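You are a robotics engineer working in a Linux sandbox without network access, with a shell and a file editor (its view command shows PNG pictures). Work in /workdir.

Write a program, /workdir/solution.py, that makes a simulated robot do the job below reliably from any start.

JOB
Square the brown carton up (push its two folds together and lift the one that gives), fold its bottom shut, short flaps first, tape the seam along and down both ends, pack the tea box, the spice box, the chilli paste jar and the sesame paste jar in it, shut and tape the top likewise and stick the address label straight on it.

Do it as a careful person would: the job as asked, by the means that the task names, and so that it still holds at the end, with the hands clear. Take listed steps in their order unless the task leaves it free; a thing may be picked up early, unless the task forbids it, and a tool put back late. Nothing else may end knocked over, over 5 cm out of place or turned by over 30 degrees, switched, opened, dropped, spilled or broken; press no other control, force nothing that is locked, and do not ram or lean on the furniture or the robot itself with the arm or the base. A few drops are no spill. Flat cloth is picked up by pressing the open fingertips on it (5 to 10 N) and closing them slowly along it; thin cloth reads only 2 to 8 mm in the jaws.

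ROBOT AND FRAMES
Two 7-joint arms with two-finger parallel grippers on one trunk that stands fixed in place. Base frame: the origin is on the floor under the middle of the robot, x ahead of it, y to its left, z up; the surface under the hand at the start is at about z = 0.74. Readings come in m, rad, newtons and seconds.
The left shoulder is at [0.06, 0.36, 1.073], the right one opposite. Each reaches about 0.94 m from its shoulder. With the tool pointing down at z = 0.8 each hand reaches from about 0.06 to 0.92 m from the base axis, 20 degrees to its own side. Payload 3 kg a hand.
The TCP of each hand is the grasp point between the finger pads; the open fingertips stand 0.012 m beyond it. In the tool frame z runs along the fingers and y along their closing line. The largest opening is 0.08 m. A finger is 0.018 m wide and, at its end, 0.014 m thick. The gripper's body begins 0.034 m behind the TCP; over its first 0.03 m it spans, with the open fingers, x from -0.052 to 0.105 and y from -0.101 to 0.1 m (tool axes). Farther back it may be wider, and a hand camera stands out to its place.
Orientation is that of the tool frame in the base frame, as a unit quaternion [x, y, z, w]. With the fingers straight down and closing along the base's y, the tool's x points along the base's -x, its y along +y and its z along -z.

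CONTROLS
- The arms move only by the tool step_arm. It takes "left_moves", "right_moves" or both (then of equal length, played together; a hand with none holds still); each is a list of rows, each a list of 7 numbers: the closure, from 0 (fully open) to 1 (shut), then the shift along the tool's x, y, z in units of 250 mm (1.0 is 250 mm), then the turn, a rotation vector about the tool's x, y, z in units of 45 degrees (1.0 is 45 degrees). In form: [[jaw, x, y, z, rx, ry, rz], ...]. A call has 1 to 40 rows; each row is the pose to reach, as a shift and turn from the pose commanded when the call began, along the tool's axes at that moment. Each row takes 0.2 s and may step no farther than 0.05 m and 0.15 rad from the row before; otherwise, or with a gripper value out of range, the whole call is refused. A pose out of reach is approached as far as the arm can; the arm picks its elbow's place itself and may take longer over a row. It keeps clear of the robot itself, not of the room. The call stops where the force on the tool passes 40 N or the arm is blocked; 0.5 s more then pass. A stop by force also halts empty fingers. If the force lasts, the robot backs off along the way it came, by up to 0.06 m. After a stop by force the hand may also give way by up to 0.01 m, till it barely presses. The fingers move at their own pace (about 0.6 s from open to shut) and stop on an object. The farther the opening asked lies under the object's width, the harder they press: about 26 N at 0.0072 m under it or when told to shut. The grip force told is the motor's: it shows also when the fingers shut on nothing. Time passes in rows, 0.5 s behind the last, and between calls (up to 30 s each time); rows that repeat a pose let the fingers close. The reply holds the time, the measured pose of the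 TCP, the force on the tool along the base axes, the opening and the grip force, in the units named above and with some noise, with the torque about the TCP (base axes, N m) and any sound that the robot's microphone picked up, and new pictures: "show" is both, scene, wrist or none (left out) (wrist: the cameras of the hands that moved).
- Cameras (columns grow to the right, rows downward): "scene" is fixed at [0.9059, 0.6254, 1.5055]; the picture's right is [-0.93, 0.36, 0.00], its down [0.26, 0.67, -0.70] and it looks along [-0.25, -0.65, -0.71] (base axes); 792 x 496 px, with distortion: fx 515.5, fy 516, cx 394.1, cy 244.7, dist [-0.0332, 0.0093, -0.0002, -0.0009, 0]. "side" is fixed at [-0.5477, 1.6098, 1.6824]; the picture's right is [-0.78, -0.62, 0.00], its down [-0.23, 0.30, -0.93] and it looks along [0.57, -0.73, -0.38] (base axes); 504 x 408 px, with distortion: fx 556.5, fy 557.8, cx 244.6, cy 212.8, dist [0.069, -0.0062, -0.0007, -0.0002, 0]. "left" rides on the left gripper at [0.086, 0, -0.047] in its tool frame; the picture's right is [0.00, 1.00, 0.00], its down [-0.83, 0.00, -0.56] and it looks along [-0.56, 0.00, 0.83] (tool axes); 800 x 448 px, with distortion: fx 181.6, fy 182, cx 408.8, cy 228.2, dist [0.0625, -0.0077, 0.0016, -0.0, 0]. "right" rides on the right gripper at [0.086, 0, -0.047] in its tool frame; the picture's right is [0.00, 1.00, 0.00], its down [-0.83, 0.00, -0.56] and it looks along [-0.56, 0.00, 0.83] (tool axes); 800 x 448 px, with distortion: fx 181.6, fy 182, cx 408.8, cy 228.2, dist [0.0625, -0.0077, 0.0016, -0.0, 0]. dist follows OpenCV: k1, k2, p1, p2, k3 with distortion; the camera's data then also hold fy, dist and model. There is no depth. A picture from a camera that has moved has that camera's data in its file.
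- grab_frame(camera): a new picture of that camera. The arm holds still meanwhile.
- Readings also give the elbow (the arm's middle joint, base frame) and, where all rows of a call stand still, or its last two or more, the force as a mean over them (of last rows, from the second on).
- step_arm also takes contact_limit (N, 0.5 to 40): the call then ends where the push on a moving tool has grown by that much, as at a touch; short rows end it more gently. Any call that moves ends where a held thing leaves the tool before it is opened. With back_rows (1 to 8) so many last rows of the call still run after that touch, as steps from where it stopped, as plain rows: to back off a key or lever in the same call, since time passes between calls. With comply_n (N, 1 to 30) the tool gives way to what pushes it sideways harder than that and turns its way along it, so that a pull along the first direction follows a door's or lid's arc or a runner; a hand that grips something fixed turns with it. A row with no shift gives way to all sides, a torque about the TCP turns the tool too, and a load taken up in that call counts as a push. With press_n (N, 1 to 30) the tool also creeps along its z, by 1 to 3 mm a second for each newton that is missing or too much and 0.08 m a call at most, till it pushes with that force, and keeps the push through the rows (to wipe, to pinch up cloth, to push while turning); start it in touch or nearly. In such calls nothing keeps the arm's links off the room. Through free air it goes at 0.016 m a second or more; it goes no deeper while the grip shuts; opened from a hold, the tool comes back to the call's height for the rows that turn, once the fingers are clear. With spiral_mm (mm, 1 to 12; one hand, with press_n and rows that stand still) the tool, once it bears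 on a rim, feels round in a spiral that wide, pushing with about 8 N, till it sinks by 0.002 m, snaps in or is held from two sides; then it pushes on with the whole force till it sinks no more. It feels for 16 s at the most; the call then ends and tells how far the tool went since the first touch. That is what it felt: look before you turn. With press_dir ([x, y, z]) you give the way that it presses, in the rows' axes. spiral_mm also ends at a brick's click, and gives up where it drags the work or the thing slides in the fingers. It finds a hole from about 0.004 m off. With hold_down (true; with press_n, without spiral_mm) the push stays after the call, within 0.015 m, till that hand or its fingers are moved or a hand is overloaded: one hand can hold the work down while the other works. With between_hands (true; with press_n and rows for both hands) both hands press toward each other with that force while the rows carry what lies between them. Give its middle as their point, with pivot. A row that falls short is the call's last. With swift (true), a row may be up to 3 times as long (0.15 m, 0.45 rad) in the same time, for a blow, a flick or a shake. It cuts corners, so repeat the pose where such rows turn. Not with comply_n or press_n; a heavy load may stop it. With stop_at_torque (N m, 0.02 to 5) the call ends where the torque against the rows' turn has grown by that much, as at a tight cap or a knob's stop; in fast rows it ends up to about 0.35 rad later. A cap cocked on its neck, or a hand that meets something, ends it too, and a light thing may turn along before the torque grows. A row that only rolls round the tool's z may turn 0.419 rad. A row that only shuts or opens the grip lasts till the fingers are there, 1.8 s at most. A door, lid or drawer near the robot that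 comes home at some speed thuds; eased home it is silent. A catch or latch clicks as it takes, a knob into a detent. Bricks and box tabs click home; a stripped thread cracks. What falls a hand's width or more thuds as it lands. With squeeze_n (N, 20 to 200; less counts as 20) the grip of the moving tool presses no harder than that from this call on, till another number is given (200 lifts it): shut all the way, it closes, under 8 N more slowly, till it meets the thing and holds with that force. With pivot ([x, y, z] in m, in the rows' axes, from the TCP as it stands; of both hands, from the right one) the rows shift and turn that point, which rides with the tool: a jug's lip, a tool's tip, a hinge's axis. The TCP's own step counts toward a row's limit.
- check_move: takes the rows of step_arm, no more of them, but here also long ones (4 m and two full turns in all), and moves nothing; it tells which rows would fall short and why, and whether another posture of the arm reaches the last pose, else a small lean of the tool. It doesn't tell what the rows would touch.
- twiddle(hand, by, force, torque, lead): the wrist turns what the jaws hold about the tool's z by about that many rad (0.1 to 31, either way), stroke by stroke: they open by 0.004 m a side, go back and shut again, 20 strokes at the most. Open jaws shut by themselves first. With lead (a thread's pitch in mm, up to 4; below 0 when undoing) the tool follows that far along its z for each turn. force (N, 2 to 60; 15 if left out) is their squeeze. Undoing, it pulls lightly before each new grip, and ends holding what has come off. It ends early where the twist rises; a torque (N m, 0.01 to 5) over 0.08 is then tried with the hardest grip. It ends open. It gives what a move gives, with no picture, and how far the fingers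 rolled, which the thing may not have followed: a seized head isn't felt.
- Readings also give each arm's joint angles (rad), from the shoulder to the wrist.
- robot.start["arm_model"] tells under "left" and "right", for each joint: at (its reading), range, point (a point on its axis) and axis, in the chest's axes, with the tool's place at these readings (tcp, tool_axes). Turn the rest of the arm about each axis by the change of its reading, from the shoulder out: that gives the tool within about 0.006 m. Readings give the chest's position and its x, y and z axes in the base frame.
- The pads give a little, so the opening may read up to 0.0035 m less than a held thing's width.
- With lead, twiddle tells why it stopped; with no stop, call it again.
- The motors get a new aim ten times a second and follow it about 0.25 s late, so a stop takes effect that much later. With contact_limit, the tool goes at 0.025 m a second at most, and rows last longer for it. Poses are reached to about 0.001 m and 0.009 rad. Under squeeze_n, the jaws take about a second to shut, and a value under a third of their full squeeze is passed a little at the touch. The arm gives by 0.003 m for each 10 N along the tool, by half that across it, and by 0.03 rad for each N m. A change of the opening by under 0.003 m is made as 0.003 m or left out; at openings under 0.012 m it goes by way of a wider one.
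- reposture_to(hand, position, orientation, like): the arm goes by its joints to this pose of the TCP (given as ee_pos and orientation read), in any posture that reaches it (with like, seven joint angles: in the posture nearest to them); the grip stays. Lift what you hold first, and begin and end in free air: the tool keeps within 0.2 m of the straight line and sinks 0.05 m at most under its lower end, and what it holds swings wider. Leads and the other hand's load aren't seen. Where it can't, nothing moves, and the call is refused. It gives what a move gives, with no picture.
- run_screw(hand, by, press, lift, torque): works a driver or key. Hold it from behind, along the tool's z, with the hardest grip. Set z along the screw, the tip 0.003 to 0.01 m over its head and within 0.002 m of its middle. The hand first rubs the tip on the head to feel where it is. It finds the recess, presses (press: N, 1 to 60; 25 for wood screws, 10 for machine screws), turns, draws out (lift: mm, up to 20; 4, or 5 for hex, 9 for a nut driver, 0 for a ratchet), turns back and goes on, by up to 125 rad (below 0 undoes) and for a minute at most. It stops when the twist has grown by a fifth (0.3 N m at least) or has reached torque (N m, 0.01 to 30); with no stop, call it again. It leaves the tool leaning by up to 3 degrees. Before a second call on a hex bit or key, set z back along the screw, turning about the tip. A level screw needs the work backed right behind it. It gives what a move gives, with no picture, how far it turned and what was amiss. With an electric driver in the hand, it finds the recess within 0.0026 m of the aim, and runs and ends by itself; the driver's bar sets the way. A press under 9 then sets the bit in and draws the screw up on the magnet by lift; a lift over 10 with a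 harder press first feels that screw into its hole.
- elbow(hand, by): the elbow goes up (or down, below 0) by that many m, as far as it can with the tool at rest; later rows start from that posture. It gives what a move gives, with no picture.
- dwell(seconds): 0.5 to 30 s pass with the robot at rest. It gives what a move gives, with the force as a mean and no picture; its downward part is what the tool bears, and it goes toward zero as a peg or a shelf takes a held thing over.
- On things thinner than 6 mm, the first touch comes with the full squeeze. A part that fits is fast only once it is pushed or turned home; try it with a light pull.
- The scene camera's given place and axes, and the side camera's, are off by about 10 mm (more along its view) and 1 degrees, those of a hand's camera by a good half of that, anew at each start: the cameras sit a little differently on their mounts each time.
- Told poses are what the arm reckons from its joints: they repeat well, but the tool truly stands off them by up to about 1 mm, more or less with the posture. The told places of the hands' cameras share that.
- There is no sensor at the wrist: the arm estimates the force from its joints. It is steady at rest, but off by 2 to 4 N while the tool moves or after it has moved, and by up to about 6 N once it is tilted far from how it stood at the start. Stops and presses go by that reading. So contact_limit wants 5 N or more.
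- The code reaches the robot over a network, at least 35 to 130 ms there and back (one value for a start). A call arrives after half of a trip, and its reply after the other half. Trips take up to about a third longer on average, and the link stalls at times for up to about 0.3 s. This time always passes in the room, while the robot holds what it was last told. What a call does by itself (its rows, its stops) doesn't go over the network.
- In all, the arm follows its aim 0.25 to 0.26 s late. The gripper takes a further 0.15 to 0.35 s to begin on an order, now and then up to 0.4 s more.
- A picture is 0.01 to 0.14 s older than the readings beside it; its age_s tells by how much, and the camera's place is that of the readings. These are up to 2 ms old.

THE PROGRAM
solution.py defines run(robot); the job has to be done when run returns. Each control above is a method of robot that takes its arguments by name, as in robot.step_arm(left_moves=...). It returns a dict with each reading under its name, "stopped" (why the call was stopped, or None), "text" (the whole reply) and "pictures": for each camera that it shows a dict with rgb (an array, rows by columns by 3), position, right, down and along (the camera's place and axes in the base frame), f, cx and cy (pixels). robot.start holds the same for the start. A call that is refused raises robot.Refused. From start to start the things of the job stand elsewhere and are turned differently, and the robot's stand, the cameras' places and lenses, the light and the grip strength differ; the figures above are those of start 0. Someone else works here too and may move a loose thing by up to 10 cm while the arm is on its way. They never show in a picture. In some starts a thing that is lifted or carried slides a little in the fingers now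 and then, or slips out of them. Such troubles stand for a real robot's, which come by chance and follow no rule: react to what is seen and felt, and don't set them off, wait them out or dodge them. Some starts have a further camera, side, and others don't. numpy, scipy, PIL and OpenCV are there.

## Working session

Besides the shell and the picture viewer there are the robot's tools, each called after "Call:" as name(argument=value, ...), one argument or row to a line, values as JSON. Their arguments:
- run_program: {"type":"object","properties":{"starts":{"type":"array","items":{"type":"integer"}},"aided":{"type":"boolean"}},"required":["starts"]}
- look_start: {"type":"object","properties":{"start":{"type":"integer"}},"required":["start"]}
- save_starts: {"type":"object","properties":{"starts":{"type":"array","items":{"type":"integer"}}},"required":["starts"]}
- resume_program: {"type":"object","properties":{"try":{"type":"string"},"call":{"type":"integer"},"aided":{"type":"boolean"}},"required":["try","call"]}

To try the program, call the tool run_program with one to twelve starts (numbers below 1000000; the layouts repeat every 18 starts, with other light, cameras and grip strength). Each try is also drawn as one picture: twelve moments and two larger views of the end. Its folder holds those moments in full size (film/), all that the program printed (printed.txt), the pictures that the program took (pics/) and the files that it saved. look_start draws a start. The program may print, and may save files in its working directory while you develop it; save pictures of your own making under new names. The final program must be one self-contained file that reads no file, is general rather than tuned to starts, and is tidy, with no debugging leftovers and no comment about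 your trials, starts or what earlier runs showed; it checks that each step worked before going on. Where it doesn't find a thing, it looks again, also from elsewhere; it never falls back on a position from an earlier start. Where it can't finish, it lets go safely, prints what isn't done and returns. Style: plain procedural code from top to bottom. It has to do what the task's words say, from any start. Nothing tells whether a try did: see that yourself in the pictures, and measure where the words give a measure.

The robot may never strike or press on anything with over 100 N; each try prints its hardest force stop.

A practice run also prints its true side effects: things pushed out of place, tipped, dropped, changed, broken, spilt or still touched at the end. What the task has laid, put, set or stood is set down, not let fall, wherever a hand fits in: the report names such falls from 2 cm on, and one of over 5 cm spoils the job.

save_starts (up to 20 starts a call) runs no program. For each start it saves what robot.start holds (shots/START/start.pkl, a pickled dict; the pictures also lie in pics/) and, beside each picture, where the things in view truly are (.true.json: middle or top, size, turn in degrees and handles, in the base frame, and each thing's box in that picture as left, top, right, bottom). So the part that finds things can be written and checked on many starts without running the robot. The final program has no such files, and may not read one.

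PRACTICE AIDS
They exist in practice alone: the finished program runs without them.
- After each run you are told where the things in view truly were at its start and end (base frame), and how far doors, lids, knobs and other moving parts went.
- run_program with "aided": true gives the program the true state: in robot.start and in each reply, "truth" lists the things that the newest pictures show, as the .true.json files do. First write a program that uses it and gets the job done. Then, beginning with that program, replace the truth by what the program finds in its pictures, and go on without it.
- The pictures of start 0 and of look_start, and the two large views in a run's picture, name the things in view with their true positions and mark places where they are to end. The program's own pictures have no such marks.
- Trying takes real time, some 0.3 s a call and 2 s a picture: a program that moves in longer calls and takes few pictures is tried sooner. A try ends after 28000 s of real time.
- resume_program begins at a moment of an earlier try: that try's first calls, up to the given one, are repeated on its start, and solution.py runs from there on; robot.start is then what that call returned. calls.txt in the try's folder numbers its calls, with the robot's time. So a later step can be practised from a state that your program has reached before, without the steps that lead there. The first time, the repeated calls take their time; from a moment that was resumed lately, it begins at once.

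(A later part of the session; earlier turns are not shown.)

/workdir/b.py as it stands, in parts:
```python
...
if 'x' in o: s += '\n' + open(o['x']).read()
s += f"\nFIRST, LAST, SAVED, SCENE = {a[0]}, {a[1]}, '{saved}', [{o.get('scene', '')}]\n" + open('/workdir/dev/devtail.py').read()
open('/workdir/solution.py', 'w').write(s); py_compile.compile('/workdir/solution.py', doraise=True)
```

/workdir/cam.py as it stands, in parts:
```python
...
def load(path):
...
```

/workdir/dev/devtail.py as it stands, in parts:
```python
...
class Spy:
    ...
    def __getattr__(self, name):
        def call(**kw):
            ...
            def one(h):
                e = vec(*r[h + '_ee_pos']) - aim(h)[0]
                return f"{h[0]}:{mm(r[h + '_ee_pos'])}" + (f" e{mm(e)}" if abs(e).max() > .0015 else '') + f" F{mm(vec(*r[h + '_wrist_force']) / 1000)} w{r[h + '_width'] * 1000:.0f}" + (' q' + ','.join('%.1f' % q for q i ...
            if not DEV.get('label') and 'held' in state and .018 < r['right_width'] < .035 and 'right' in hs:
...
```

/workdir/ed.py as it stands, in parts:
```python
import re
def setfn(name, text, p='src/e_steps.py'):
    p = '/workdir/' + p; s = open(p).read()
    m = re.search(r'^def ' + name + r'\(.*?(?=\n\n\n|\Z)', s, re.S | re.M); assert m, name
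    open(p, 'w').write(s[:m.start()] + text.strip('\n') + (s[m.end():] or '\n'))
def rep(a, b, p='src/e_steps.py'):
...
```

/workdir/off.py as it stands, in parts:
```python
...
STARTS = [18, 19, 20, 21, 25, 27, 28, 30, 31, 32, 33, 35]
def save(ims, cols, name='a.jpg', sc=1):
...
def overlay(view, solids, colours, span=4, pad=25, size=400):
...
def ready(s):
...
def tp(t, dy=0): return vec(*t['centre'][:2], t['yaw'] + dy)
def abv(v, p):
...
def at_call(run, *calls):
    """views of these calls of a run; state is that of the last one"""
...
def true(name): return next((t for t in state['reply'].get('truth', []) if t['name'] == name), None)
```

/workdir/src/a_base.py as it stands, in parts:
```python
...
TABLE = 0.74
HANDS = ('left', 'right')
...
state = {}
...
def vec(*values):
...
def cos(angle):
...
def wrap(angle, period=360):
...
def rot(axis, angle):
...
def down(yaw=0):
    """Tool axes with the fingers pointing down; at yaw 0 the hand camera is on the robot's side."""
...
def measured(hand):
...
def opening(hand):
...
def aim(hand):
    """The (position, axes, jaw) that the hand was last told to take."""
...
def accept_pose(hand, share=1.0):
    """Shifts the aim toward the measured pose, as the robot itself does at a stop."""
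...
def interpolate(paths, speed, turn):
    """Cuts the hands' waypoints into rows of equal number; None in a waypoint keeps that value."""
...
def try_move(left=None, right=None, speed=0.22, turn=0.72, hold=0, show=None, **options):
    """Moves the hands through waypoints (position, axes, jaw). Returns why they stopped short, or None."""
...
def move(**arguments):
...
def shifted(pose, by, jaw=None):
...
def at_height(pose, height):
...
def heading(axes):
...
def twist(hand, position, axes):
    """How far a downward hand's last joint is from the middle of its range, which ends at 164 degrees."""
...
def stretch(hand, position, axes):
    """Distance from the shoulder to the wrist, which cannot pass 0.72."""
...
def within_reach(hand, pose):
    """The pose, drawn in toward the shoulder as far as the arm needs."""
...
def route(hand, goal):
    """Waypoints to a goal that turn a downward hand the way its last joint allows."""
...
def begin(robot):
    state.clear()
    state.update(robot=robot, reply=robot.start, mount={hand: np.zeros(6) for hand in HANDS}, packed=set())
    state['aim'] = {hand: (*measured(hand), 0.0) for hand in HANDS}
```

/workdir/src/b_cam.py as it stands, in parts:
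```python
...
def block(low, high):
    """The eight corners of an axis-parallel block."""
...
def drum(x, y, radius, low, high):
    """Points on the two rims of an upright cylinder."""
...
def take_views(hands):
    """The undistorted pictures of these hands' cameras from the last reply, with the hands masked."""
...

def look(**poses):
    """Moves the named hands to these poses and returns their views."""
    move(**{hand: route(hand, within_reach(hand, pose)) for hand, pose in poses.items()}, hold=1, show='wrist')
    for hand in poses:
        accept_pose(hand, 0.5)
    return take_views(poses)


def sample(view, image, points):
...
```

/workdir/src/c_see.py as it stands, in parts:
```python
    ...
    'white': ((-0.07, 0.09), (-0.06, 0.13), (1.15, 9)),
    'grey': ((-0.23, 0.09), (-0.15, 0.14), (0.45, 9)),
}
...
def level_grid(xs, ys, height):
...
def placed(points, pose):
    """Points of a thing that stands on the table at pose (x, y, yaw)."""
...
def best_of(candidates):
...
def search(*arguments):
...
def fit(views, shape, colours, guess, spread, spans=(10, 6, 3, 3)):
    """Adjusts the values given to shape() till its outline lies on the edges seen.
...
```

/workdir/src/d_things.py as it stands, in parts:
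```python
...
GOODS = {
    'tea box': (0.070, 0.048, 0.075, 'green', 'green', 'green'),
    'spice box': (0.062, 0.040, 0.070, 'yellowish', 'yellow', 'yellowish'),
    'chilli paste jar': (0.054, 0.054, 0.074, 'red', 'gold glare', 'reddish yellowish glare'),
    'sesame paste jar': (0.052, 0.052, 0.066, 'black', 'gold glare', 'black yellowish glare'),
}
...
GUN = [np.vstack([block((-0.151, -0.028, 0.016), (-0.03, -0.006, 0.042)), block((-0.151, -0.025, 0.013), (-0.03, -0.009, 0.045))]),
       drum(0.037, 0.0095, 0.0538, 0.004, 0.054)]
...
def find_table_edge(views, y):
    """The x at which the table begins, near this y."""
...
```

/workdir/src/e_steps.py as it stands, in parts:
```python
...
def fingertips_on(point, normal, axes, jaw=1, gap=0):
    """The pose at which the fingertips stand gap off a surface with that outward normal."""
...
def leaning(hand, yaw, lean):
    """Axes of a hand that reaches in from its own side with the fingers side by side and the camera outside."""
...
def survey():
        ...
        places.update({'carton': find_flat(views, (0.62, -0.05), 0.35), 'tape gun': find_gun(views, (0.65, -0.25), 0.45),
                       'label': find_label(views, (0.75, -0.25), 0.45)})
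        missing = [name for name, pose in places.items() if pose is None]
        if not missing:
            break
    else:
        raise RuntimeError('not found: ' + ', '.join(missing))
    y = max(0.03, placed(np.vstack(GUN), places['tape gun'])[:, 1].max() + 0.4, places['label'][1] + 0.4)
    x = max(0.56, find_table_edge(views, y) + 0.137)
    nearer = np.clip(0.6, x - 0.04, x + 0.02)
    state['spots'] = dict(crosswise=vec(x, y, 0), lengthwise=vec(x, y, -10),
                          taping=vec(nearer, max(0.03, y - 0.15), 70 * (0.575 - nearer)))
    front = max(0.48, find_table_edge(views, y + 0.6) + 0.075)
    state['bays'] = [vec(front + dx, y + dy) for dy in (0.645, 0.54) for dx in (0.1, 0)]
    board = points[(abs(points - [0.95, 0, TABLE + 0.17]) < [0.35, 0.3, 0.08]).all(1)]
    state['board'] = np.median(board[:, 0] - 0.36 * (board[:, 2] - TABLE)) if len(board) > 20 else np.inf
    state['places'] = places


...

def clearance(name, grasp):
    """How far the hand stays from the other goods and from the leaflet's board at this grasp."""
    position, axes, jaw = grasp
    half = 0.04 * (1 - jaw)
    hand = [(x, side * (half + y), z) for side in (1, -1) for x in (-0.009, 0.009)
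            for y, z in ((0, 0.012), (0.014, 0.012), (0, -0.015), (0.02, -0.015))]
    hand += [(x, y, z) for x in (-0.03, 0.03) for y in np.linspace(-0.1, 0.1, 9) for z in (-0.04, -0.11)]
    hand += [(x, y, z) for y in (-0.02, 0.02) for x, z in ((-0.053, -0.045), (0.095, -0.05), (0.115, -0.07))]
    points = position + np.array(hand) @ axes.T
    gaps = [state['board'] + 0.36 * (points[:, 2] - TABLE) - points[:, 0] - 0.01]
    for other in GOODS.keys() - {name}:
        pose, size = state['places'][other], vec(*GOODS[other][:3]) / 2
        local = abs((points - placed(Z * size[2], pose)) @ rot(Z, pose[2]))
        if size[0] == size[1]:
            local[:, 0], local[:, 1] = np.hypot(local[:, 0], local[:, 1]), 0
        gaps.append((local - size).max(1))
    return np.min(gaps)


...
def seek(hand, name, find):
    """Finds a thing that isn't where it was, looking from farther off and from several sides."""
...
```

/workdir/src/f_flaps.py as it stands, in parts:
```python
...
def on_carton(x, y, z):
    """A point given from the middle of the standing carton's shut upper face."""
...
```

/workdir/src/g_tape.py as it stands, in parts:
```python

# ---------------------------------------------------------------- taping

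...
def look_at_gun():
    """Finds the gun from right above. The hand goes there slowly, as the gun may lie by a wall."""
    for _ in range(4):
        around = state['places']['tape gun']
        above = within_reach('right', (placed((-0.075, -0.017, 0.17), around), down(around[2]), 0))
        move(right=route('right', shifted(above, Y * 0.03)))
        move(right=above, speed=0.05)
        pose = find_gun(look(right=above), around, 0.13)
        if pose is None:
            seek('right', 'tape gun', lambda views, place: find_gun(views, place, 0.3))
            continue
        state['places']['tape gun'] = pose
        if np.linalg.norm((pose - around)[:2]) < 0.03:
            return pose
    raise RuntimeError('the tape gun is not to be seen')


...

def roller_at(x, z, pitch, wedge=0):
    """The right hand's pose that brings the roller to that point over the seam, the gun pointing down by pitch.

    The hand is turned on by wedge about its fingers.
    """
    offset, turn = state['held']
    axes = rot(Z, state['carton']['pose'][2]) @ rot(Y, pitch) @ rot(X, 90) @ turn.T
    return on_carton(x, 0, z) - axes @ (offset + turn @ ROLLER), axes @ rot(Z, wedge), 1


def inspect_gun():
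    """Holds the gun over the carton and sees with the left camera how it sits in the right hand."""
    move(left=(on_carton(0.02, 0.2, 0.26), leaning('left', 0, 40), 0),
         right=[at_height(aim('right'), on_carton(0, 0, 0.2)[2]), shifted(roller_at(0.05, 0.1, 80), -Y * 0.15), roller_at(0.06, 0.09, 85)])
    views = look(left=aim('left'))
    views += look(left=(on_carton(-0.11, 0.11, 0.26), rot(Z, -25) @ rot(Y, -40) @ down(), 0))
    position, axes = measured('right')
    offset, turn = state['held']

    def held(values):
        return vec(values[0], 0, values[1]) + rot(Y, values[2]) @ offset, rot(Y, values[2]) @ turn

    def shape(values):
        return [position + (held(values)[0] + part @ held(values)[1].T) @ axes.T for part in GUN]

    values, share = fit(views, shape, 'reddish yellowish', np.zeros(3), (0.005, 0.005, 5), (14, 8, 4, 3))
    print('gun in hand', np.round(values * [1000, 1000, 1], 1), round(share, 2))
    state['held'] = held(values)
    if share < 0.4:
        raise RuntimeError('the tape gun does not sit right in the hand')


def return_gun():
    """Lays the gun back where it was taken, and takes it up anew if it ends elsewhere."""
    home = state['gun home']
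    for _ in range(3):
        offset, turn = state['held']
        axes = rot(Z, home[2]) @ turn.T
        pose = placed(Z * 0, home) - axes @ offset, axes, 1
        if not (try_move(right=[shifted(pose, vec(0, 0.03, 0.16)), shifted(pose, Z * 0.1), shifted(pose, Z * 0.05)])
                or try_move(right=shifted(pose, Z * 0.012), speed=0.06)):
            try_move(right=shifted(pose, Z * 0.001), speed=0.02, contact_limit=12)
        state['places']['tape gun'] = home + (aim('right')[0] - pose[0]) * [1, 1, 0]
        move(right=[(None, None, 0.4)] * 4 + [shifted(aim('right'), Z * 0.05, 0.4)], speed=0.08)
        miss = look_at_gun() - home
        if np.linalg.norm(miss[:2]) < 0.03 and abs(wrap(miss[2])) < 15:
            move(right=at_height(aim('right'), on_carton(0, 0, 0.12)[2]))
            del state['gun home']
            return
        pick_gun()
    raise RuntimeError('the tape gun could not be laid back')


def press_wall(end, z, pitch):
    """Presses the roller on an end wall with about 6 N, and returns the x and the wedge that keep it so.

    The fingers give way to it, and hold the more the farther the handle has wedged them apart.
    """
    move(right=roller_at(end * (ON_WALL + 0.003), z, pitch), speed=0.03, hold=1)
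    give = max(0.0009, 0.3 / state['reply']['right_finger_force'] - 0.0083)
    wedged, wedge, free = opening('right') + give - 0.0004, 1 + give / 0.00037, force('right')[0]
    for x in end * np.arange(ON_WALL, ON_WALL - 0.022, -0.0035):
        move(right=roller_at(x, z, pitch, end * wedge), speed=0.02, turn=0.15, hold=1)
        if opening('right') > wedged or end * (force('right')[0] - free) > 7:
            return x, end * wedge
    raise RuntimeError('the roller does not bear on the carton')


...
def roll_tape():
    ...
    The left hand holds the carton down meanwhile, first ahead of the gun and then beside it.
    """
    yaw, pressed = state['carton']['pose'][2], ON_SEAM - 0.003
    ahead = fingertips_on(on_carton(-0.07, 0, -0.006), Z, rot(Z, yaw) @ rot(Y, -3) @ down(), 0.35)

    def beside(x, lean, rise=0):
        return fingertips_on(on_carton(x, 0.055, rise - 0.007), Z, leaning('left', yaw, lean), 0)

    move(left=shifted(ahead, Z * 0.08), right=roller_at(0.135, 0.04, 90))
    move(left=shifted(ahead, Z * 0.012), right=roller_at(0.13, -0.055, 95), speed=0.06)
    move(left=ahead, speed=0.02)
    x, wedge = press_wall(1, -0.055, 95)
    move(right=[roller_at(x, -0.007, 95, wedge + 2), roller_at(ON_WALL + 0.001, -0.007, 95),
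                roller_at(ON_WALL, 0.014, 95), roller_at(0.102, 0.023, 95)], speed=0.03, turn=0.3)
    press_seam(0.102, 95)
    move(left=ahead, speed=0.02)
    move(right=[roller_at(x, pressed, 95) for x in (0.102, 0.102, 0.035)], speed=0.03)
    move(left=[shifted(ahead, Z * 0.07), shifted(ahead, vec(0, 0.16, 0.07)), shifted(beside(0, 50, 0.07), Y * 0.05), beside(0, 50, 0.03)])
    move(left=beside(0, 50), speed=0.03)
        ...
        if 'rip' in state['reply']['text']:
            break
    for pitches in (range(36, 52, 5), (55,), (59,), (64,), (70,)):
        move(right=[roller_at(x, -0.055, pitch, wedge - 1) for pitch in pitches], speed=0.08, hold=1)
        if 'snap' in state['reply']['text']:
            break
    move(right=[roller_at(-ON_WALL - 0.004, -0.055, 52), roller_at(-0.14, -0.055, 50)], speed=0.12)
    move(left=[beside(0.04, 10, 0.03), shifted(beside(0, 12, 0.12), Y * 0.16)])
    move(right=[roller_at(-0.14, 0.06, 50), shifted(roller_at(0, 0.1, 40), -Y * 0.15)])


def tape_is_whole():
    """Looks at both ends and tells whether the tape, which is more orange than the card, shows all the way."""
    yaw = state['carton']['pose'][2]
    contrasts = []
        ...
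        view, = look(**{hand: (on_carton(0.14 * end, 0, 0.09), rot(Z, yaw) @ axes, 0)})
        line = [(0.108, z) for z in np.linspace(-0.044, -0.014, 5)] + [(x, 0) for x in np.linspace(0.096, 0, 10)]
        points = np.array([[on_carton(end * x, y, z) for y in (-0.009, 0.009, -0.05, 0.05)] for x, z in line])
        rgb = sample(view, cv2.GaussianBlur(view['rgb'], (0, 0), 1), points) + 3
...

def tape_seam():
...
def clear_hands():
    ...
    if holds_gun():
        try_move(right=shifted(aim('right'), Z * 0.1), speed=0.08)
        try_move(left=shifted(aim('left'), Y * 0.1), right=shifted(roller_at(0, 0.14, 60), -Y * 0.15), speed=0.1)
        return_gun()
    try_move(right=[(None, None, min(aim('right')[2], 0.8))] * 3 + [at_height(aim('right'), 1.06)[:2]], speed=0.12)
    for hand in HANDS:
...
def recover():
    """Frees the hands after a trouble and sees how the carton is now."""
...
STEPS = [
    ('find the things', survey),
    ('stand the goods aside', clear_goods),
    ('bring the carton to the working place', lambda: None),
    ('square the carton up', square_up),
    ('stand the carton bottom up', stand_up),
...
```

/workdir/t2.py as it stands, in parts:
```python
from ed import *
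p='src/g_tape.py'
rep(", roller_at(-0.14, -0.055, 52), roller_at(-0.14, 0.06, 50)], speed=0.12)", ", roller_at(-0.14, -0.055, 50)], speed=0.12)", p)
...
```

```bash
cd /workdir && cat ed.py && cp -r src /tmp/src_063 && cat > /tmp/e.py <<'EOF'
from ed import *
G='src/g_tape.py'; D='src/d_things.py'; E='src/e_steps.py'; B='src/b_cam.py'
setfn('find_gun', '''def on_gun(points, pose):
    """Points of the gun that lies at pose (x, y, yaw, side); side is -1 where it has fallen on its other side."""
    return placed(np.multiply(points, (1, pose[3], 1)), pose)


def find_gun(views, around, reach):
    """Pose of the tape gun lying on either side, its roller toward the yaw."""
    handle = level_grid(np.linspace(-0.145, -0.045, 8), [-0.022, -0.012], 0.035).reshape(-1, 3)
    roll, hub = (drum(0.037, 0.01, radius, 0.052, 0.052) for radius in (0.047, 0.025))
    fits = []
    for side, probes in ((1, [('red', handle), ('orange', roll), ('red', hub)]),
                         (-1, [('red', handle), ('orange', roll[roll[:, 1] > 0.03]), ('grey dark', hub[hub[:, 1] < 0.01])])):
        pose, score = search(views, [(colours, points * [1, side, 1]) for colours, points in probes], around, reach, range(-180, 180, 3))
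        fits.append((vec(*pose, side), score))
    pose, score = best_of(fits)
    pose[:3], share = fit(views, lambda values: [on_gun(part, (*values, pose[3])) for part in GUN], 'reddish yellowish', pose[:3], (0.02, 0.02, 10))
    state['note'] = fits[0][1], fits[1][1], share
    return pose if score > 0.5 and share > 0.35 else None
''', D)
setfn('clearance', '''def hand_points(pose):
    """Points on the outside of the hand at this pose."""
    position, axes, jaw = pose
    half = 0.04 * (1 - jaw)
    points = [(x, side * (half + y), z) for side in (1, -1) for x in (-0.009, 0.009)
              for y, z in ((0, 0.012), (0.014, 0.012), (0, -0.015), (0.02, -0.015))]
    points += [(x, y, z) for x in (-0.03, 0.03) for y in np.linspace(-0.1, 0.1, 9) for z in (-0.04, -0.11)]
    points += [(x, y, z) for y in (-0.02, 0.02) for x, z in ((-0.053, -0.045), (0.095, -0.05), (0.115, -0.07))]
    return position + np.array(points) @ axes.T


def off_board(points):
    """How far the points are from the leaflet's board, which leans back."""
    return state['board'] + 0.36 * (points[:, 2] - TABLE) - points[:, 0] - 0.01


def clearance(name, grasp):
    """How far the hand stays from the other goods and from the leaflet's board at this grasp."""
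    points = hand_points(grasp)
    gaps = [off_board(points)]
    for other in GOODS.keys() - {name}:
        pose, size = state['places'][other], vec(*GOODS[other][:3]) / 2
        local = abs((points - placed(Z * size[2], pose)) @ rot(Z, pose[2]))
        if size[0] == size[1]:
            local[:, 0], local[:, 1] = np.hypot(local[:, 0], local[:, 1]), 0
        gaps.append((local - size).max(1))
    return np.min(gaps)
''', E)
rep("""    x = max(0.56, find_table_edge(views, y) + 0.137)
""", """    state['edge'] = find_table_edge(views, y)
    state['wall'] = min(-0.52, hand_points(gun_grasp(places['tape gun']))[:, 1].min() - 0.004)
    x = max(0.56, state['edge'] + 0.137)
""", E)
rep("""70 * (0.575 - nearer)))
""", """70 * (0.575 - nearer)))
    state['spots']['gun'] = vec(min(nearer + 0.03, places['label'][0] - 0.26), state['spots']['taping'][1] - 0.21, 0, 1)
""", E)
setfn('look', '''def look(**poses):
    """Moves the named hands to these poses, as far as their reach and a wall on the right allow, and returns their views."""
    poses = {hand: shifted(pose, Y * max(0, state['wall'] + 0.13 - pose[0][1])) for hand, pose in poses.items()}
    move(**{hand: route(hand, within_reach(hand, pose)) for hand, pose in poses.items()}, hold=1, show='wrist')
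    for hand in poses:
        accept_pose(hand, 0.5)
    return take_views(poses)
''', B)
rep("packed=set())", "packed=set(), wall=-0.52)", 'src/a_base.py')
s=open(G).read()
a=s.index('# ---------------------------------------------------------------- taping'); b=s.index('def roller_at')
s=s[:a]+'''# ---------------------------------------------------------------- fetching the tape gun

GUN_OUTLINE = np.vstack([GUN[0], GUN[1][::5], block((0.1, -0.064, 0.004), (0.153, -0.03, 0.054)), [(-0.09, -0.017, 0.03)]])


def room(points):
    """How far the points stay from the carton, the label's feeder, the leaflet's board and a wall on the right."""
    gaps = [off_board(points), points[:, 1] - state['wall']]
    for pose, middle, size in ((state['places']['label'], X * 0.018, (0.07, 0.06, 0.075)),
                               (state['carton']['pose'], X * 0, (0.112, 0.08, state['carton']['middle'] + 0.11))):
        gaps.append((abs((points - placed(middle, pose)) @ rot(Z, pose[2])) - size).max(1))
    return np.min(gaps)


def slides_free(points, by):
    return min(room(points + by * share) for share in np.linspace(0.1, 1, 10)) > min(room(points), 0.005) - 0.005


def reachable(pose):
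    """Whether the right hand can take this pose and has room there."""
    return stretch('right', *pose[:2]) < 0.712 and abs(twist('right', *pose[:2])) < 145 and room(hand_points(pose)) > -0.006


def gun_grasp(pose):
    """The hand leans back so that the handle's end rests under the camera and the gun cannot swivel."""
    return placed((-0.042, -0.017, 0.029), pose), down(pose[2]) @ rot(Y, -15), 1


def holds_gun():
    return aim('right')[2] == 1 and 0.017 < opening('right') < 0.04


def lies_handy(pose):
    """Whether the gun can be taken for taping as it lies, and carried low to its spot beside the carton."""
    if pose[3] < 0 or abs(wrap(pose[2])) > 40 or not reachable(gun_grasp(pose)):
        return False
    points, way = np.vstack([on_gun(GUN_OUTLINE, pose), hand_points(gun_grasp(pose))]) + Z * 0.03, state['spots']['gun'] - pose
    return slides_free(points, X * way[0]) and slides_free(points + X * way[0], Y * way[1])


def end_grasp(pose):
    """A grasp at the handle's end from which the gun can be carried hanging, or None."""
    point = on_gun((-0.129, -0.017, 0.024), pose)
    grasps = [(point, down(pose[2] + turn) @ rot(Y, tilt), 0.4) for tilt in (0, 15, -15) for turn in (0, 180)]
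    way = (state['spots']['gun'][:3] + vec(0.03, -0.06, 0) - point) * [1, 1, 0]
    return next(filter(reachable, grasps), None) if slides_free(on_gun(GUN_OUTLINE[GUN_OUTLINE[:, 0] < 0.05], pose) + Z * 0.09, way) else None


def look_at_gun():
    """Finds the gun from above, till it is seen at rest."""
    for _ in range(5):
        around = state['places']['tape gun']
        near, far = (placed((-0.075, -0.017, 0.17), around), down(around[2]), 0), (vec(around[0] - 0.07, around[1], TABLE + 0.29), down(), 0)
        pose = find_gun(look(right=near if lies_handy(around) else far), around, 0.2)
        if pose is None:
            move(right=at_height(aim('right'), TABLE + 0.29))
            seek('right', 'tape gun', lambda views, place: find_gun(views, place, 0.45))
            continue
        state['places']['tape gun'] = pose
        if np.linalg.norm((pose - around)[:2]) < 0.03 and pose[3] == around[3]:
            state['wall'] = min(state['wall'], on_gun(GUN_OUTLINE, pose)[:, 1].min())
            return pose
        move(right=at_height(aim('right'), TABLE + 0.29))
    raise RuntimeError('the tape gun is not to be seen')


def drag_gun(pose):
    """Slides a gun that lies awkwardly under the fingertips, the shortest way to where it can be taken."""
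    top, outline = on_gun((0.03, -0.01, 0.052), pose), on_gun(GUN_OUTLINE, pose)
    presses = [fingertips_on(top, Z, rot(X, lean) @ down(yaw)) for lean in (0, -8, 8) for yaw in (0, -45, 45, -90, 90)]
    for by in sorted(level_grid(*[np.linspace(-0.36, 0.36, 25)] * 2, 0).reshape(-1, 3), key=np.linalg.norm):
        ends = [pose + vec(*by, 0) * share for share in (0.7, 1)]
        if (top + by)[0] > state['edge'] + 0.05 and slides_free(outline, by) and all(lies_handy(end) or end_grasp(end) for end in ends):
            for press in presses:
                if all(reachable(shifted(press, by * share)) for share in np.linspace(0, 1, 6)):
                    descend(press, 0.02)
                    move(right=[shifted(press, -Z * 0.002)] * 2 + [shifted(press, by - Z * 0.002)] * 2, speed=0.04)
                    state['places']['tape gun'] = ends[1]
                    return rise()
    raise RuntimeError('the tape gun lies out of reach')


def descend(pose, gap=0):
    """Brings the right hand from above to gap over a pose, slowly where a wall may be near."""
    aside = Y * max(0, state['wall'] + 0.13 - pose[0][1])
    move(right=route('right', within_reach('right', at_height(shifted(pose, aside), aim('right')[0][2]))) + [shifted(pose, aside + Z * 0.1)])
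    move(right=[shifted(pose, Z * 0.06), shifted(pose, Z * gap)], speed=0.05)


def rise(height=0.29):
    """Opens the right hand and takes it up and off the wall."""
    start = aim('right')
    aside = Y * max(0, state['wall'] + 0.13 - start[0][1])
    move(right=[(None, None, 0.4)] * 4 * holds_gun() + [shifted(start, Z * 0.02)[:2], shifted(start, Z * 0.07, 0.4)], speed=0.08)
    move(right=within_reach('right', at_height(shifted(start, aside, 0.4), TABLE + height)))


def lay_gun_right(pose):
    """Lifts the gun by the end of its handle, so that it swivels and hangs, and lays it right side up beside the carton."""
    grasp, spot = end_grasp(pose), state['spots']['gun']
    goal = on_gun((-0.129, -0.017, 0), spot)
    descend(grasp)
    move(right=shifted(grasp, 0, 1), hold=5, squeeze_n=20)
    upright = down(heading(grasp[1]))
    hanging = within_reach('right', (grasp[0] + Z * 0.37, upright, 1))
    swung = hanging[0], rot(rot(Z, pose[2]) @ Y, -30 * (pose[3] < 0)) @ upright, 1

    def laying(x, z, tilt):
        return goal + vec(x, 0, z), rot(Y, -tilt) @ down(), 1

    if (carry_gun([shifted(grasp, Z * 0.1, 1), swung, hanging], speed=0.08)
            and carry_gun([(vec(spot[0] + 0.03, spot[1] - 0.06, hanging[0][2]), upright)], speed=0.15)
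            and carry_gun(route('right', shifted(laying(0.16, 0.39, 0), -Y * 0.04)) + [laying(0.16, 0.39, 45), laying(0.16, 0.31, 45)])
            and carry_gun([laying(0, 0.25, 45), laying(0, 0.034, 15)], speed=0.06)):
        state['places']['tape gun'] = spot
    rise()


def carry_gun(path, **options):
    """Moves the right hand with the gun. Tells whether that is still in the fingers; if not, it is looked for there."""
    stopped = holds_gun() and try_move(right=path, **options)
    if not holds_gun():
        state['places']['tape gun'] = vec(*aim('right')[0][:2], 0, -1)
    elif stopped:
        raise RuntimeError(stopped)
    return holds_gun()


def gun_over(pose, height):
    """The right hand's pose that holds the gun level over a place on the table."""
    offset, turn = state['held']
    axes = rot(Z, pose[2]) @ turn.T
    return placed(Z * height, pose) - axes @ offset, axes, 1


def low_way(pose):
    """Waypoints close over the table from the gun's place to its spot beside the carton, round the label's feeder."""
    spot = state['spots']['gun']
    return [gun_over(each, 0.035) for each in (pose, (spot[0], *pose[1:]), spot)]


def pick_gun():
    """Takes the gun by its handle and holds it beside the carton. Its place and axes in the hand are state['held']."""
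    position, axes, _ = gun_grasp((0, 0, 0))
    state['held'] = axes.T @ (Z * TABLE - position), axes.T
    for _ in range(10):
        pose = look_at_gun()
        state.setdefault('gun home', pose if lies_handy(pose) else state['gun start'])
        if lies_handy(pose):
            descend(shifted(gun_grasp(pose), 0, 0.4))
            try_move(right=gun_grasp(pose), hold=4, squeeze_n=200)
            if abs(opening('right') - 0.022) < 0.005 and carry_gun(low_way(pose)):
                return
            rise()
        elif end_grasp(pose):
            lay_gun_right(pose)
        else:
            drag_gun(pose)
    raise RuntimeError('the tape gun could not be taken')


def return_gun():
    """Lays the gun back where it was taken, and takes it up anew if it ends elsewhere."""
    home = state['gun home']
    for _ in range(4):
        if carry_gun(low_way(home)[:0:-1]) and carry_gun([gun_over(home, 0.035), gun_over(home, 0.012)], speed=0.07):
            try_move(right=gun_over(home, 0.001), speed=0.02, contact_limit=12)
            state['places']['tape gun'] = home
        rise(0.17 if holds_gun() else 0.29)
        miss = look_at_gun() - home
        if np.linalg.norm(miss[:2]) < 0.025 and abs(wrap(miss[2])) < 12 and not miss[3]:
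            move(right=at_height(aim('right'), TABLE + 0.29))
            del state['gun home']
            return
        pick_gun()
    raise RuntimeError('the tape gun could not be laid back')


# ---------------------------------------------------------------- taping

# The roller's middle on the gun, and its distance from the carton's middle on an end wall and from the top on the seam.
ROLLER, ON_WALL, ON_SEAM = vec(0.1415, -0.051, 0.029), 0.1205, 0.0115
# How far the tape goes down the end walls: nearly to the other seam's tape.
TAPE_END = -0.049


'''+s[b:]
a=s.index('def return_gun', s.index('def inspect_gun')); b=s.index('def press_wall')
s=s[:a]+s[b:]
open(G,'w').write(s)
rep("    state['places'] = places\n", "    state['places'], state['gun start'] = places, places['tape gun']\n", E)
rep('''def inspect_gun():
    """Holds the gun over the carton and sees with the left camera how it sits in the right hand."""
    move(left=(on_carton(0.02, 0.2, 0.26), leaning('left', 0, 40), 0),
         right=[at_height(aim('right'), on_carton(0, 0, 0.2)[2]), shifted(roller_at(0.05, 0.1, 80), -Y * 0.15), roller_at(0.06, 0.09, 85)])
    views = look(left=aim('left'))
    views += look(left=(on_carton(-0.11, 0.11, 0.26), rot(Z, -25) @ rot(Y, -40) @ down(), 0))
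''', '''def beside_carton(x, pitch):
    return shifted(roller_at(x, TAPE_END, pitch), -Y * 0.15)


def raising_way():
    """Waypoints that turn the gun from level over its spot to upright beside the carton."""
    spot = state['spots']['gun']
    return [gun_over(spot, 0.07), beside_carton(spot[0] + 0.08 - state['carton']['pose'][0], 45)]


def inspect_gun():
    """Brings the gun behind the carton and sees with the left camera how it sits in the right hand."""
    move(right=raising_way() + [beside_carton(0.145, 90), roller_at(0.14, TAPE_END, 92)])
    views = look(left=(on_carton(0.08, 0.2, 0.15), leaning('left', 0, 40), 0))
    views += look(left=(on_carton(-0.04, 0.12, 0.15), rot(Z, -25) @ rot(Y, -40) @ down(), 0))
''', G)
rep('''    move(left=shifted(ahead, Z * 0.08), right=roller_at(0.135, 0.04, 90))
    move(left=shifted(ahead, Z * 0.012), right=roller_at(0.13, -0.055, 95), speed=0.06)
''', '''    move(left=shifted(ahead, Z * 0.08))
    move(left=shifted(ahead, Z * 0.012), right=roller_at(0.13, -0.055, 95), speed=0.06)
''', G)
rep('''    move(right=[roller_at(-0.14, 0.06, 50), shifted(roller_at(0, 0.1, 40), -Y * 0.15)])
''', '''    carry_gun([beside_carton(-0.14, 50)] + raising_way()[::-1])
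''', G)
s=open(G).read(); s=s.replace('-0.055, ', 'TAPE_END, ').replace('np.linspace(-0.044, -0.014, 5)','np.linspace(-0.038, -0.014, 5)'); open(G,'w').write(s)
rep('''        try_move(right=shifted(aim('right'), Z * 0.1), speed=0.08)
        try_move(left=shifted(aim('left'), Y * 0.1), right=shifted(roller_at(0, 0.14, 60), -Y * 0.15), speed=0.1)
        return_gun()
''', '''        if aim('right')[1][2, 2] > -0.8:
            move(left=shifted(aim('left'), Y * 0.1), right=shifted(aim('right'), Z * 0.12), speed=0.08)
            carry_gun([shifted(roller_at(0, 0.1, 60), -Y * 0.15)] + raising_way()[::-1], speed=0.15)
        return_gun()
    elif 'gun home' in state and aim('right')[2] == 1:
        carry_gun(aim('right'))
''', G)
EOF
python3 - <<'EOF'
import sys; sys.path.insert(0,'/workdir'); exec(open('/tmp/e.py').read())
EOF
grep -n "TAPE_END" src/g_tape.py | cut -c1-140
cat > /tmp/t.py <<'EOF'
exec(open('/workdir/off.py').read())
for n in (99,107,108):
    vs=at_call('063_start18',n); t0=time.time(); print(find_gun(vs,(0.7,-.42),0.2), np.round(state['note'],2), tp(true('red tape gun')), round(time.time()-t0,1))
R=pickle.load(open('runs/063_start20/replies.pkl','rb'))
for n in [n for n in R if n>273][:5]:
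    vs=at_call('063_start20',n); t=true('red tape gun'); print(n,find_gun(vs[-1:],(0.66,-.3),0.45), np.round(state['note'],2), t and (tp(t),t['tilt']))
L=pickle.load(open('layouts.pkl','rb'))
for k in sorted(L):
  for middle in (0.126,0.0527):
    state.update(L[k]); p=state['places']; g=p['tape gun']=vec(*p['tape gun'][:3],1); sp=state['spots']
    state['wall']=min(-0.52, hand_points(gun_grasp(g))[:, 1].min() - 0.004)
    sp['gun']=vec(min(sp['taping'][0]+.03,p['label'][0]-.26),sp['taping'][1]-.21,0,1)
    state['carton']=dict(pose=sp['taping'],middle=middle)
    position, axes, _ = gun_grasp((0, 0, 0)); state['held'] = axes.T @ (Z * TABLE - position), axes.T
    out=[]
    for way in (low_way(g), low_way(g)[-1:]+raising_way()+[beside_carton(.145,90),roller_at(.14,TAPE_END,92)], [roller_at(-.14,TAPE_END,50),beside_carton(-.14,50)]+raising_way()[::-1]):
        state['aim']={'right':way[0]}
        rows=interpolate({'right':way},.1,.4)['right']
        gp=[r[0]+(state['held'][0]+GUN_OUTLINE@state['held'][1].T)@r[1].T for r in rows]
        out.append('g%3.0f h%3.0f z%3.0f S%3.0f'%(1000*min(map(room,gp)),1000*min(room(hand_points(r)) for r in rows),1000*(np.vstack(gp)[:,2].min()-TABLE),1000*max(stretch('right',*r[:2]) for r in rows)))
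    if middle<.1: print(k,lies_handy(g),'wall %.3f'%state['wall'],sp['gun'][:2],' | '.join(out))
EOF
python3 /tmp/t.py
```

```text
import re
def setfn(name, text, p='src/e_steps.py'):
    p = '/workdir/' + p; s = open(p).read()
    m = re.search(r'^def ' + name + r'\(.*?(?=\n\n\n|\Z)', s, re.S | re.M); assert m, name
    open(p, 'w').write(s[:m.start()] + text.strip('\n') + (s[m.end():] or '\n'))
def rep(a, b, p='src/e_steps.py'):
    p = '/workdir/' + p; s = open(p).read(); assert s.count(a) == 1, (s.count(a), a)
    open(p, 'w').write(s.replace(a, b))
186:TAPE_END = -0.049
200:    return shifted(roller_at(x, TAPE_END, pitch), -Y * 0.15)
211:    move(right=raising_way() + [beside_carton(0.145, 90), roller_at(0.14, TAPE_END, 92)])
267:    move(left=shifted(ahead, Z * 0.012), right=roller_at(0.13, TAPE_END, 95), speed=0.06)
269:    x, wedge = press_wall(1, TAPE_END, 95)
283:        move(right=roller_at(x, TAPE_END, 28, wedge - 1), speed=0.03)
287:        move(right=[roller_at(x, TAPE_END, pitch, wedge - 1) for pitch in pitches], speed=0.08, hold=1)
290:    move(right=[roller_at(-ON_WALL - 0.004, TAPE_END, 52), roller_at(-0.14, TAPE_END, 50)], speed=0.12)
[ 0.7184 -0.4116 -2.4513  1.    ] [0.9  0.59 0.91] [ 0.719 -0.413 -3.   ] 0.4
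[ 0.6678 -0.4337 42.4016 -1.    ] [0.4  0.89 0.66] [ 0.666 -0.438 44.   ] 0.4
[ 0.6667 -0.4354 43.6999 -1.    ] [0.38 0.88 0.65] [ 0.666 -0.438 44.   ] 0.4
278 None [0.39 0.57 0.16] None
281 None [0.33 0.45 0.06] None
282 [ 0.9667  0.143  67.6043 -1.    ] [0.33 0.55 0.45] None
283 None [0.32 0.55 0.24] None
284 None [0.43 0.55 0.11] None
0 True wall -0.532 [ 0.5502 -0.18  ] g 34 h  4 z 39 S489 | g 15 h 45 z 27 S656 | g -3 h 45 z 29 S359
1 True wall -0.622 [ 0.5941 -0.18  ] g 37 h  4 z 39 S398 | g 15 h 42 z 27 S643 | g -2 h 42 z 28 S404
2 True wall -0.563 [ 0.63 -0.18] g 43 h  4 z 39 S479 | g 15 h 43 z 27 S656 | g -3 h 43 z 29 S437
3 True wall -0.678 [ 0.4912 -0.18  ] g 39 h  4 z 39 S401 | g 15 h 43 z 27 S643 | g -2 h 43 z 28 S303
4 True wall -0.602 [ 0.63 -0.18] g 66 h  4 z 39 S479 | g 15 h 43 z 27 S656 | g -3 h 43 z 29 S437
5 True wall -0.626 [ 0.5401 -0.18  ] g 39 h  4 z 39 S426 | g 15 h 42 z 27 S643 | g -2 h 42 z 28 S351
6 True wall -0.586 [ 0.5114 -0.18  ] g 46 h  4 z 39 S398 | g 15 h 40 z 27 S629 | g -2 h 40 z 28 S325
8 True wall -0.645 [ 0.63 -0.18] g 36 h  4 z 39 S474 | g 15 h 43 z 27 S656 | g -3 h 43 z 29 S437
9 True wall -0.520 [ 0.63 -0.18] g -0 h 47 z 39 S486 | g 15 h 43 z 27 S656 | g -3 h 43 z 29 S437
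11 True wall -0.573 [ 0.6613 -0.18  ] g 24 h  4 z 39 S651 | g 15 h 44 z 27 S682 | g -5 h 44 z 30 S464
16 True wall -0.586 [ 0.59 -0.18] g  2 h  4 z 39 S430 | g 15 h 41 z 27 S629 | g -2 h 41 z 28 S403
17 True wall -0.527 [ 0.63 -0.18] g 40 h  4 z 39 S502 | g 15 h 43 z 27 S656 | g -3 h 43 z 29 S437
```

```bash
cd /workdir && python3 - <<'EOF'
exec(open('/workdir/off.py').read())
ims=[]
for n in (278,281,282,283):
    vs=at_call('063_start20',n)
    for v in vs[-1:]: ims.append(v['rgb']*(.5+.5*v['clear'][...,None])); print(n,v['camera'][0])
save(ims,2,sc=.7)
EOF
```

```text
278 [ 0.5763 -0.2177  1.0733]
281 [ 0.5459 -0.4862  0.9607]
282 [ 0.5541 -0.4068  1.1305]
283 [ 0.527  -0.4806  1.1306]
(628, 1120, 3)
```

View /workdir/pics/a.jpg

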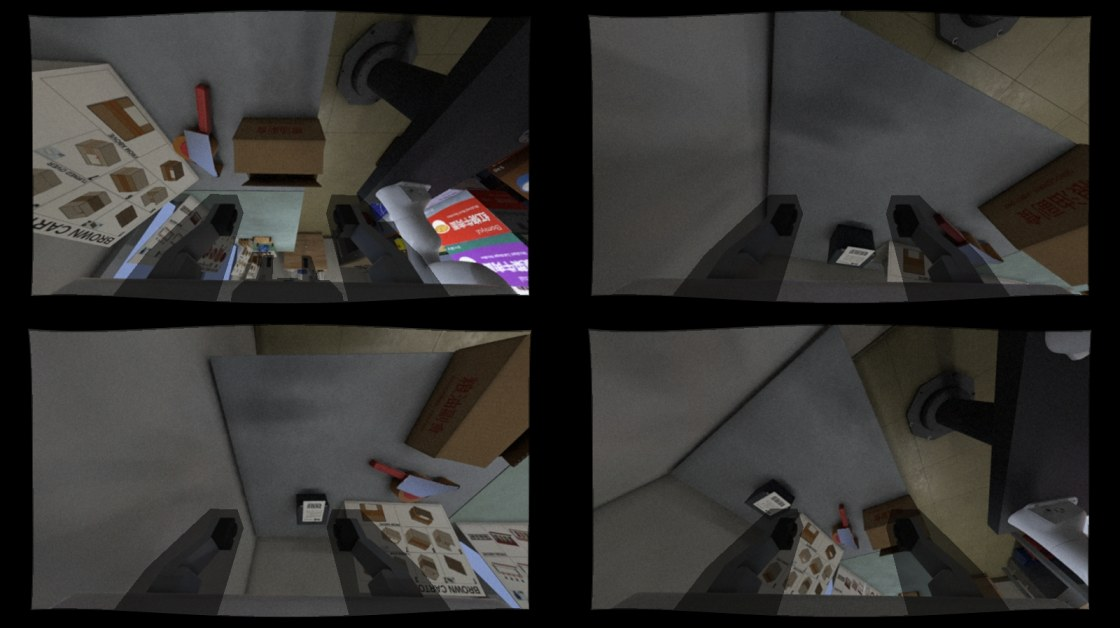

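```bash
cd /workdir && cat > /tmp/t.py <<'EOF'
exec(open('/workdir/off.py').read())
vs=at_call('063_start20',278,282)
PL=np.array([(-0.039,0.024,0),(-0.039,-0.034,0),(0.145,-0.057,0),(0.152,-0.048,0),(0.07,0.022,0)])
def shape(v,parts=GUN): 
    R=rot(Z,v[2])@rot(Y,v[4])@rot(X,v[3])
    return [(p-Z*.029)@R.T+vec(v[0],v[1],TABLE+v[5]) for p in parts]
res=[]
h=level_grid(np.linspace(-0.145,-0.045,8),[-0.005,0.005],0.03).reshape(-1,3)
p,sc=search(vs,[('red',h),('orange',drum(.037,0,.04,.03,.03))],(.8,0),.2,range(-180,180,3)); print(p,sc)
for r in range(0,360,30):
    g=vec(*placed((0,.017*cos(r),0),p)[:2],p[2],r,0,.035)
    v,s=fit(vs,shape,'reddish yellowish',g,(.02,.02,10,20,10,.01),(12,8,5,3,3)); res.append((v,s)); print(r,np.round(v,3),round(s,2))
v,s=best_of(res)
save([overlay(x,shape(v,GUN+[PL]),'reddish yellowish',size=370,pad=10) for x in vs],3)
EOF
python3 /tmp/t.py
```

```text
[ 0.828 -0.016 60.   ] 0.3785418
0 [ 0.848  0.004 51.272 -1.662 -4.211  0.027] 0.54
30 [ 0.848  0.008 51.755 17.145  0.345  0.018] 0.35
60 [ 0.821  0.013 67.154 74.732 -1.796  0.04 ] 0.42
90 [  0.845   0.008  64.282 123.169   4.153   0.021] 0.62
120 [  0.844   0.009  64.802 127.405   4.436   0.022] 0.59
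150 [  0.845   0.007  66.069 141.77    5.133   0.019] 0.61
180 [  0.841   0.008  68.522 176.722  -2.946   0.027] 0.72
210 [  0.841   0.008  68.557 176.76   -2.986   0.027] 0.71
240 [  0.824   0.021  76.796 252.349 -26.72    0.044] 0.33
270 [  0.849   0.008  55.007 305.868 -13.798   0.027] 0.47
300 [  0.849   0.008  54.92  306.073 -14.009   0.027] 0.46
330 [  0.848   0.008  54.578 306.012 -13.584   0.027] 0.45
(370, 1110, 3)
```

View /workdir/pics/a.jpg

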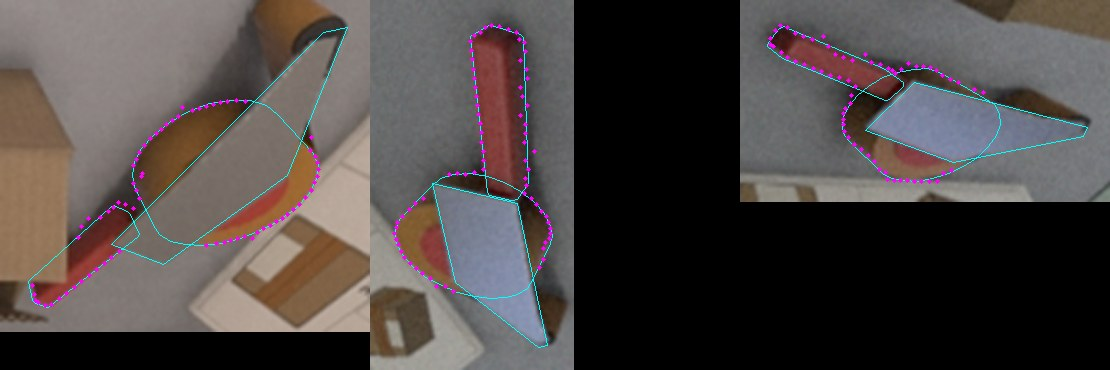

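```bash
cd /workdir && python3 - <<'EOF'
from ed import *
rep("    'grey': (", "    'steel': ((-2, 0.16), (-2, 0.25), (0.3, 9)),\n    'grey': (", 'src/c_see.py')
rep("('grey dark', hub", "('steel', hub", 'src/d_things.py')
rep("return pose if score > 0.5 and share > 0.35 else None", "return pose if score > 0.62 and share > 0.35 else None", 'src/d_things.py')
EOF
cat > /tmp/t.py <<'EOF'
exec(open('/workdir/off.py').read())
P=(0.841,0.008,68.5,-1)
for n in (278,282,283):
  for v in at_call('063_start20',n):
    print(n,find_gun([v],(0.66,-.3),0.45), np.round(state['note'],2), [abv(v,on_gun(p,P)) for p in ((-.12,-.017,.03),(-.07,-.017,.035),(.037,.057,.052),(.037,0,.056))])
for s in STARTS:
    state['aim']={h:(0,0,0) for h in HANDS}
    views,T=ready(s); g=find_gun(views,(0.65,-0.25),0.45); print(s,g,np.round(state['note'],2), tp(T['red tape gun']) if 'red tape gun' in T else '')
EOF
python3 /tmp/t.py
```

```text
278 [ 0.8403  0.0097 63.9997 -1.    ] [0.37 0.84 0.58] ['116,45,33=0.83 0.25 1.3', '126,40,33=1.00 0.15 1.5', '136,77,33=0.48 0.75 1.6', '93,82,76=0.04 0.05 1.1']
278 [ 0.8399  0.007  66.9359 -1.    ] [0.39 0.88 0.72] ['104,40,38=0.94 0.05 1.5', '104,35,36=1.04 -0.01 1.5', '103,68,30=0.42 0.78 1.5', '96,107,131=-0.09 -0.19 1.8']
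282 None [0.33 0.56 0.75] ['100,37,37=0.94 0.03 1.5', '100,37,38=0.97 -0.01 1.5', '104,73,54=0.36 0.31 1.5', '98,108,140=-0.08 -0.24 2.0']
283 None [0.32 0.59 0.75] ['91,34,35=0.96 -0.02 1.3', '88,30,31=1.03 -0.02 1.3', '94,69,53=0.31 0.26 1.4', '83,91,116=-0.08 -0.22 1.6']
18 [ 0.718  -0.4124 -2.6296  1.    ] [0.92 0.66 0.83] [ 0.719 -0.413 -3.   ]
19 [ 0.59   -0.479  14.8283  1.    ] [0.92 0.73 0.84] [ 0.59 -0.48 15.  ]
20 [ 0.6907 -0.4137 20.8487  1.    ] [0.92 0.73 0.87] [ 0.691 -0.414 21.   ]
21 [ 0.58   -0.5491  5.2053  1.    ] [0.89 0.72 0.85] [ 0.579 -0.548  5.   ]
25 [ 0.616  -0.4198  7.4897  1.    ] [0.92 0.71 0.84] [ 0.616 -0.419  7.   ]
27 [ 0.7083 -0.3104 17.6378  1.    ] [0.89 0.6  0.85] [ 0.709 -0.31  17.   ]
28 [ 0.6035 -0.403  21.6684  1.    ] [0.92 0.72 0.88] [ 0.603 -0.403 22.   ]
30 [ 0.5523 -0.5014 17.6906  1.    ] [0.91 0.76 0.87] [ 0.552 -0.502 18.   ]
31 [ 0.7312 -0.5884  5.3676  1.    ] [0.87 0.71 0.83] [ 0.731 -0.587  5.   ]
32 [ 0.6951 -0.4385  5.0887  1.    ] [0.91 0.69 0.88] [ 0.697 -0.439  5.   ]
33 [ 0.6292 -0.4488  5.0219  1.    ] [0.92 0.7  0.88] [ 0.629 -0.448  5.   ]
35 [ 0.7287 -0.3977  5.061   1.    ] [0.91 0.67 0.86] [ 0.729 -0.398  5.   ]
```

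```bash
cd /workdir && python3 - <<'EOF'
from ed import *
rep("('orange', roll[roll", "('orange brown', roll[roll", 'src/d_things.py')
rep("abs(r[h + '_elbow'][1]) > .6 or", "r[h + '_elbow'][1] < -.46 or", 'dev/devtail.py')
EOF
cat > x3.py <<'EOF'
def attempt(step, robot):
    step()
def patched():
    p, sp = state['places'], state['spots']
    if 'gun' not in sp:
        g = state['gun start'] = p['tape gun'] = vec(*p['tape gun'][:3], 1)
        state['wall'] = min(-0.52, hand_points(gun_grasp(g))[:, 1].min() - 0.004); state['edge'] = sp['crosswise'][0] - 0.137
        sp['gun'] = vec(min(sp['taping'][0] + .03, p['label'][0] - .26), sp['taping'][1] - .21, 0, 1)
    state['aim'] = {h: (*measured(h), 0.0) for h in HANDS}
    p['tape gun'] = vec(*aim('right')[0][:2], 0, -1)
    if aim('right')[1][2, 2] > -0.9: recover()
    rise()
    tape_seam()
STEPS[8] = STEPS[18] = ('tape', patched)
EOF
python3 b.py 8 8 063_start18 x=x3.py
```

```text
resume at call 96
```

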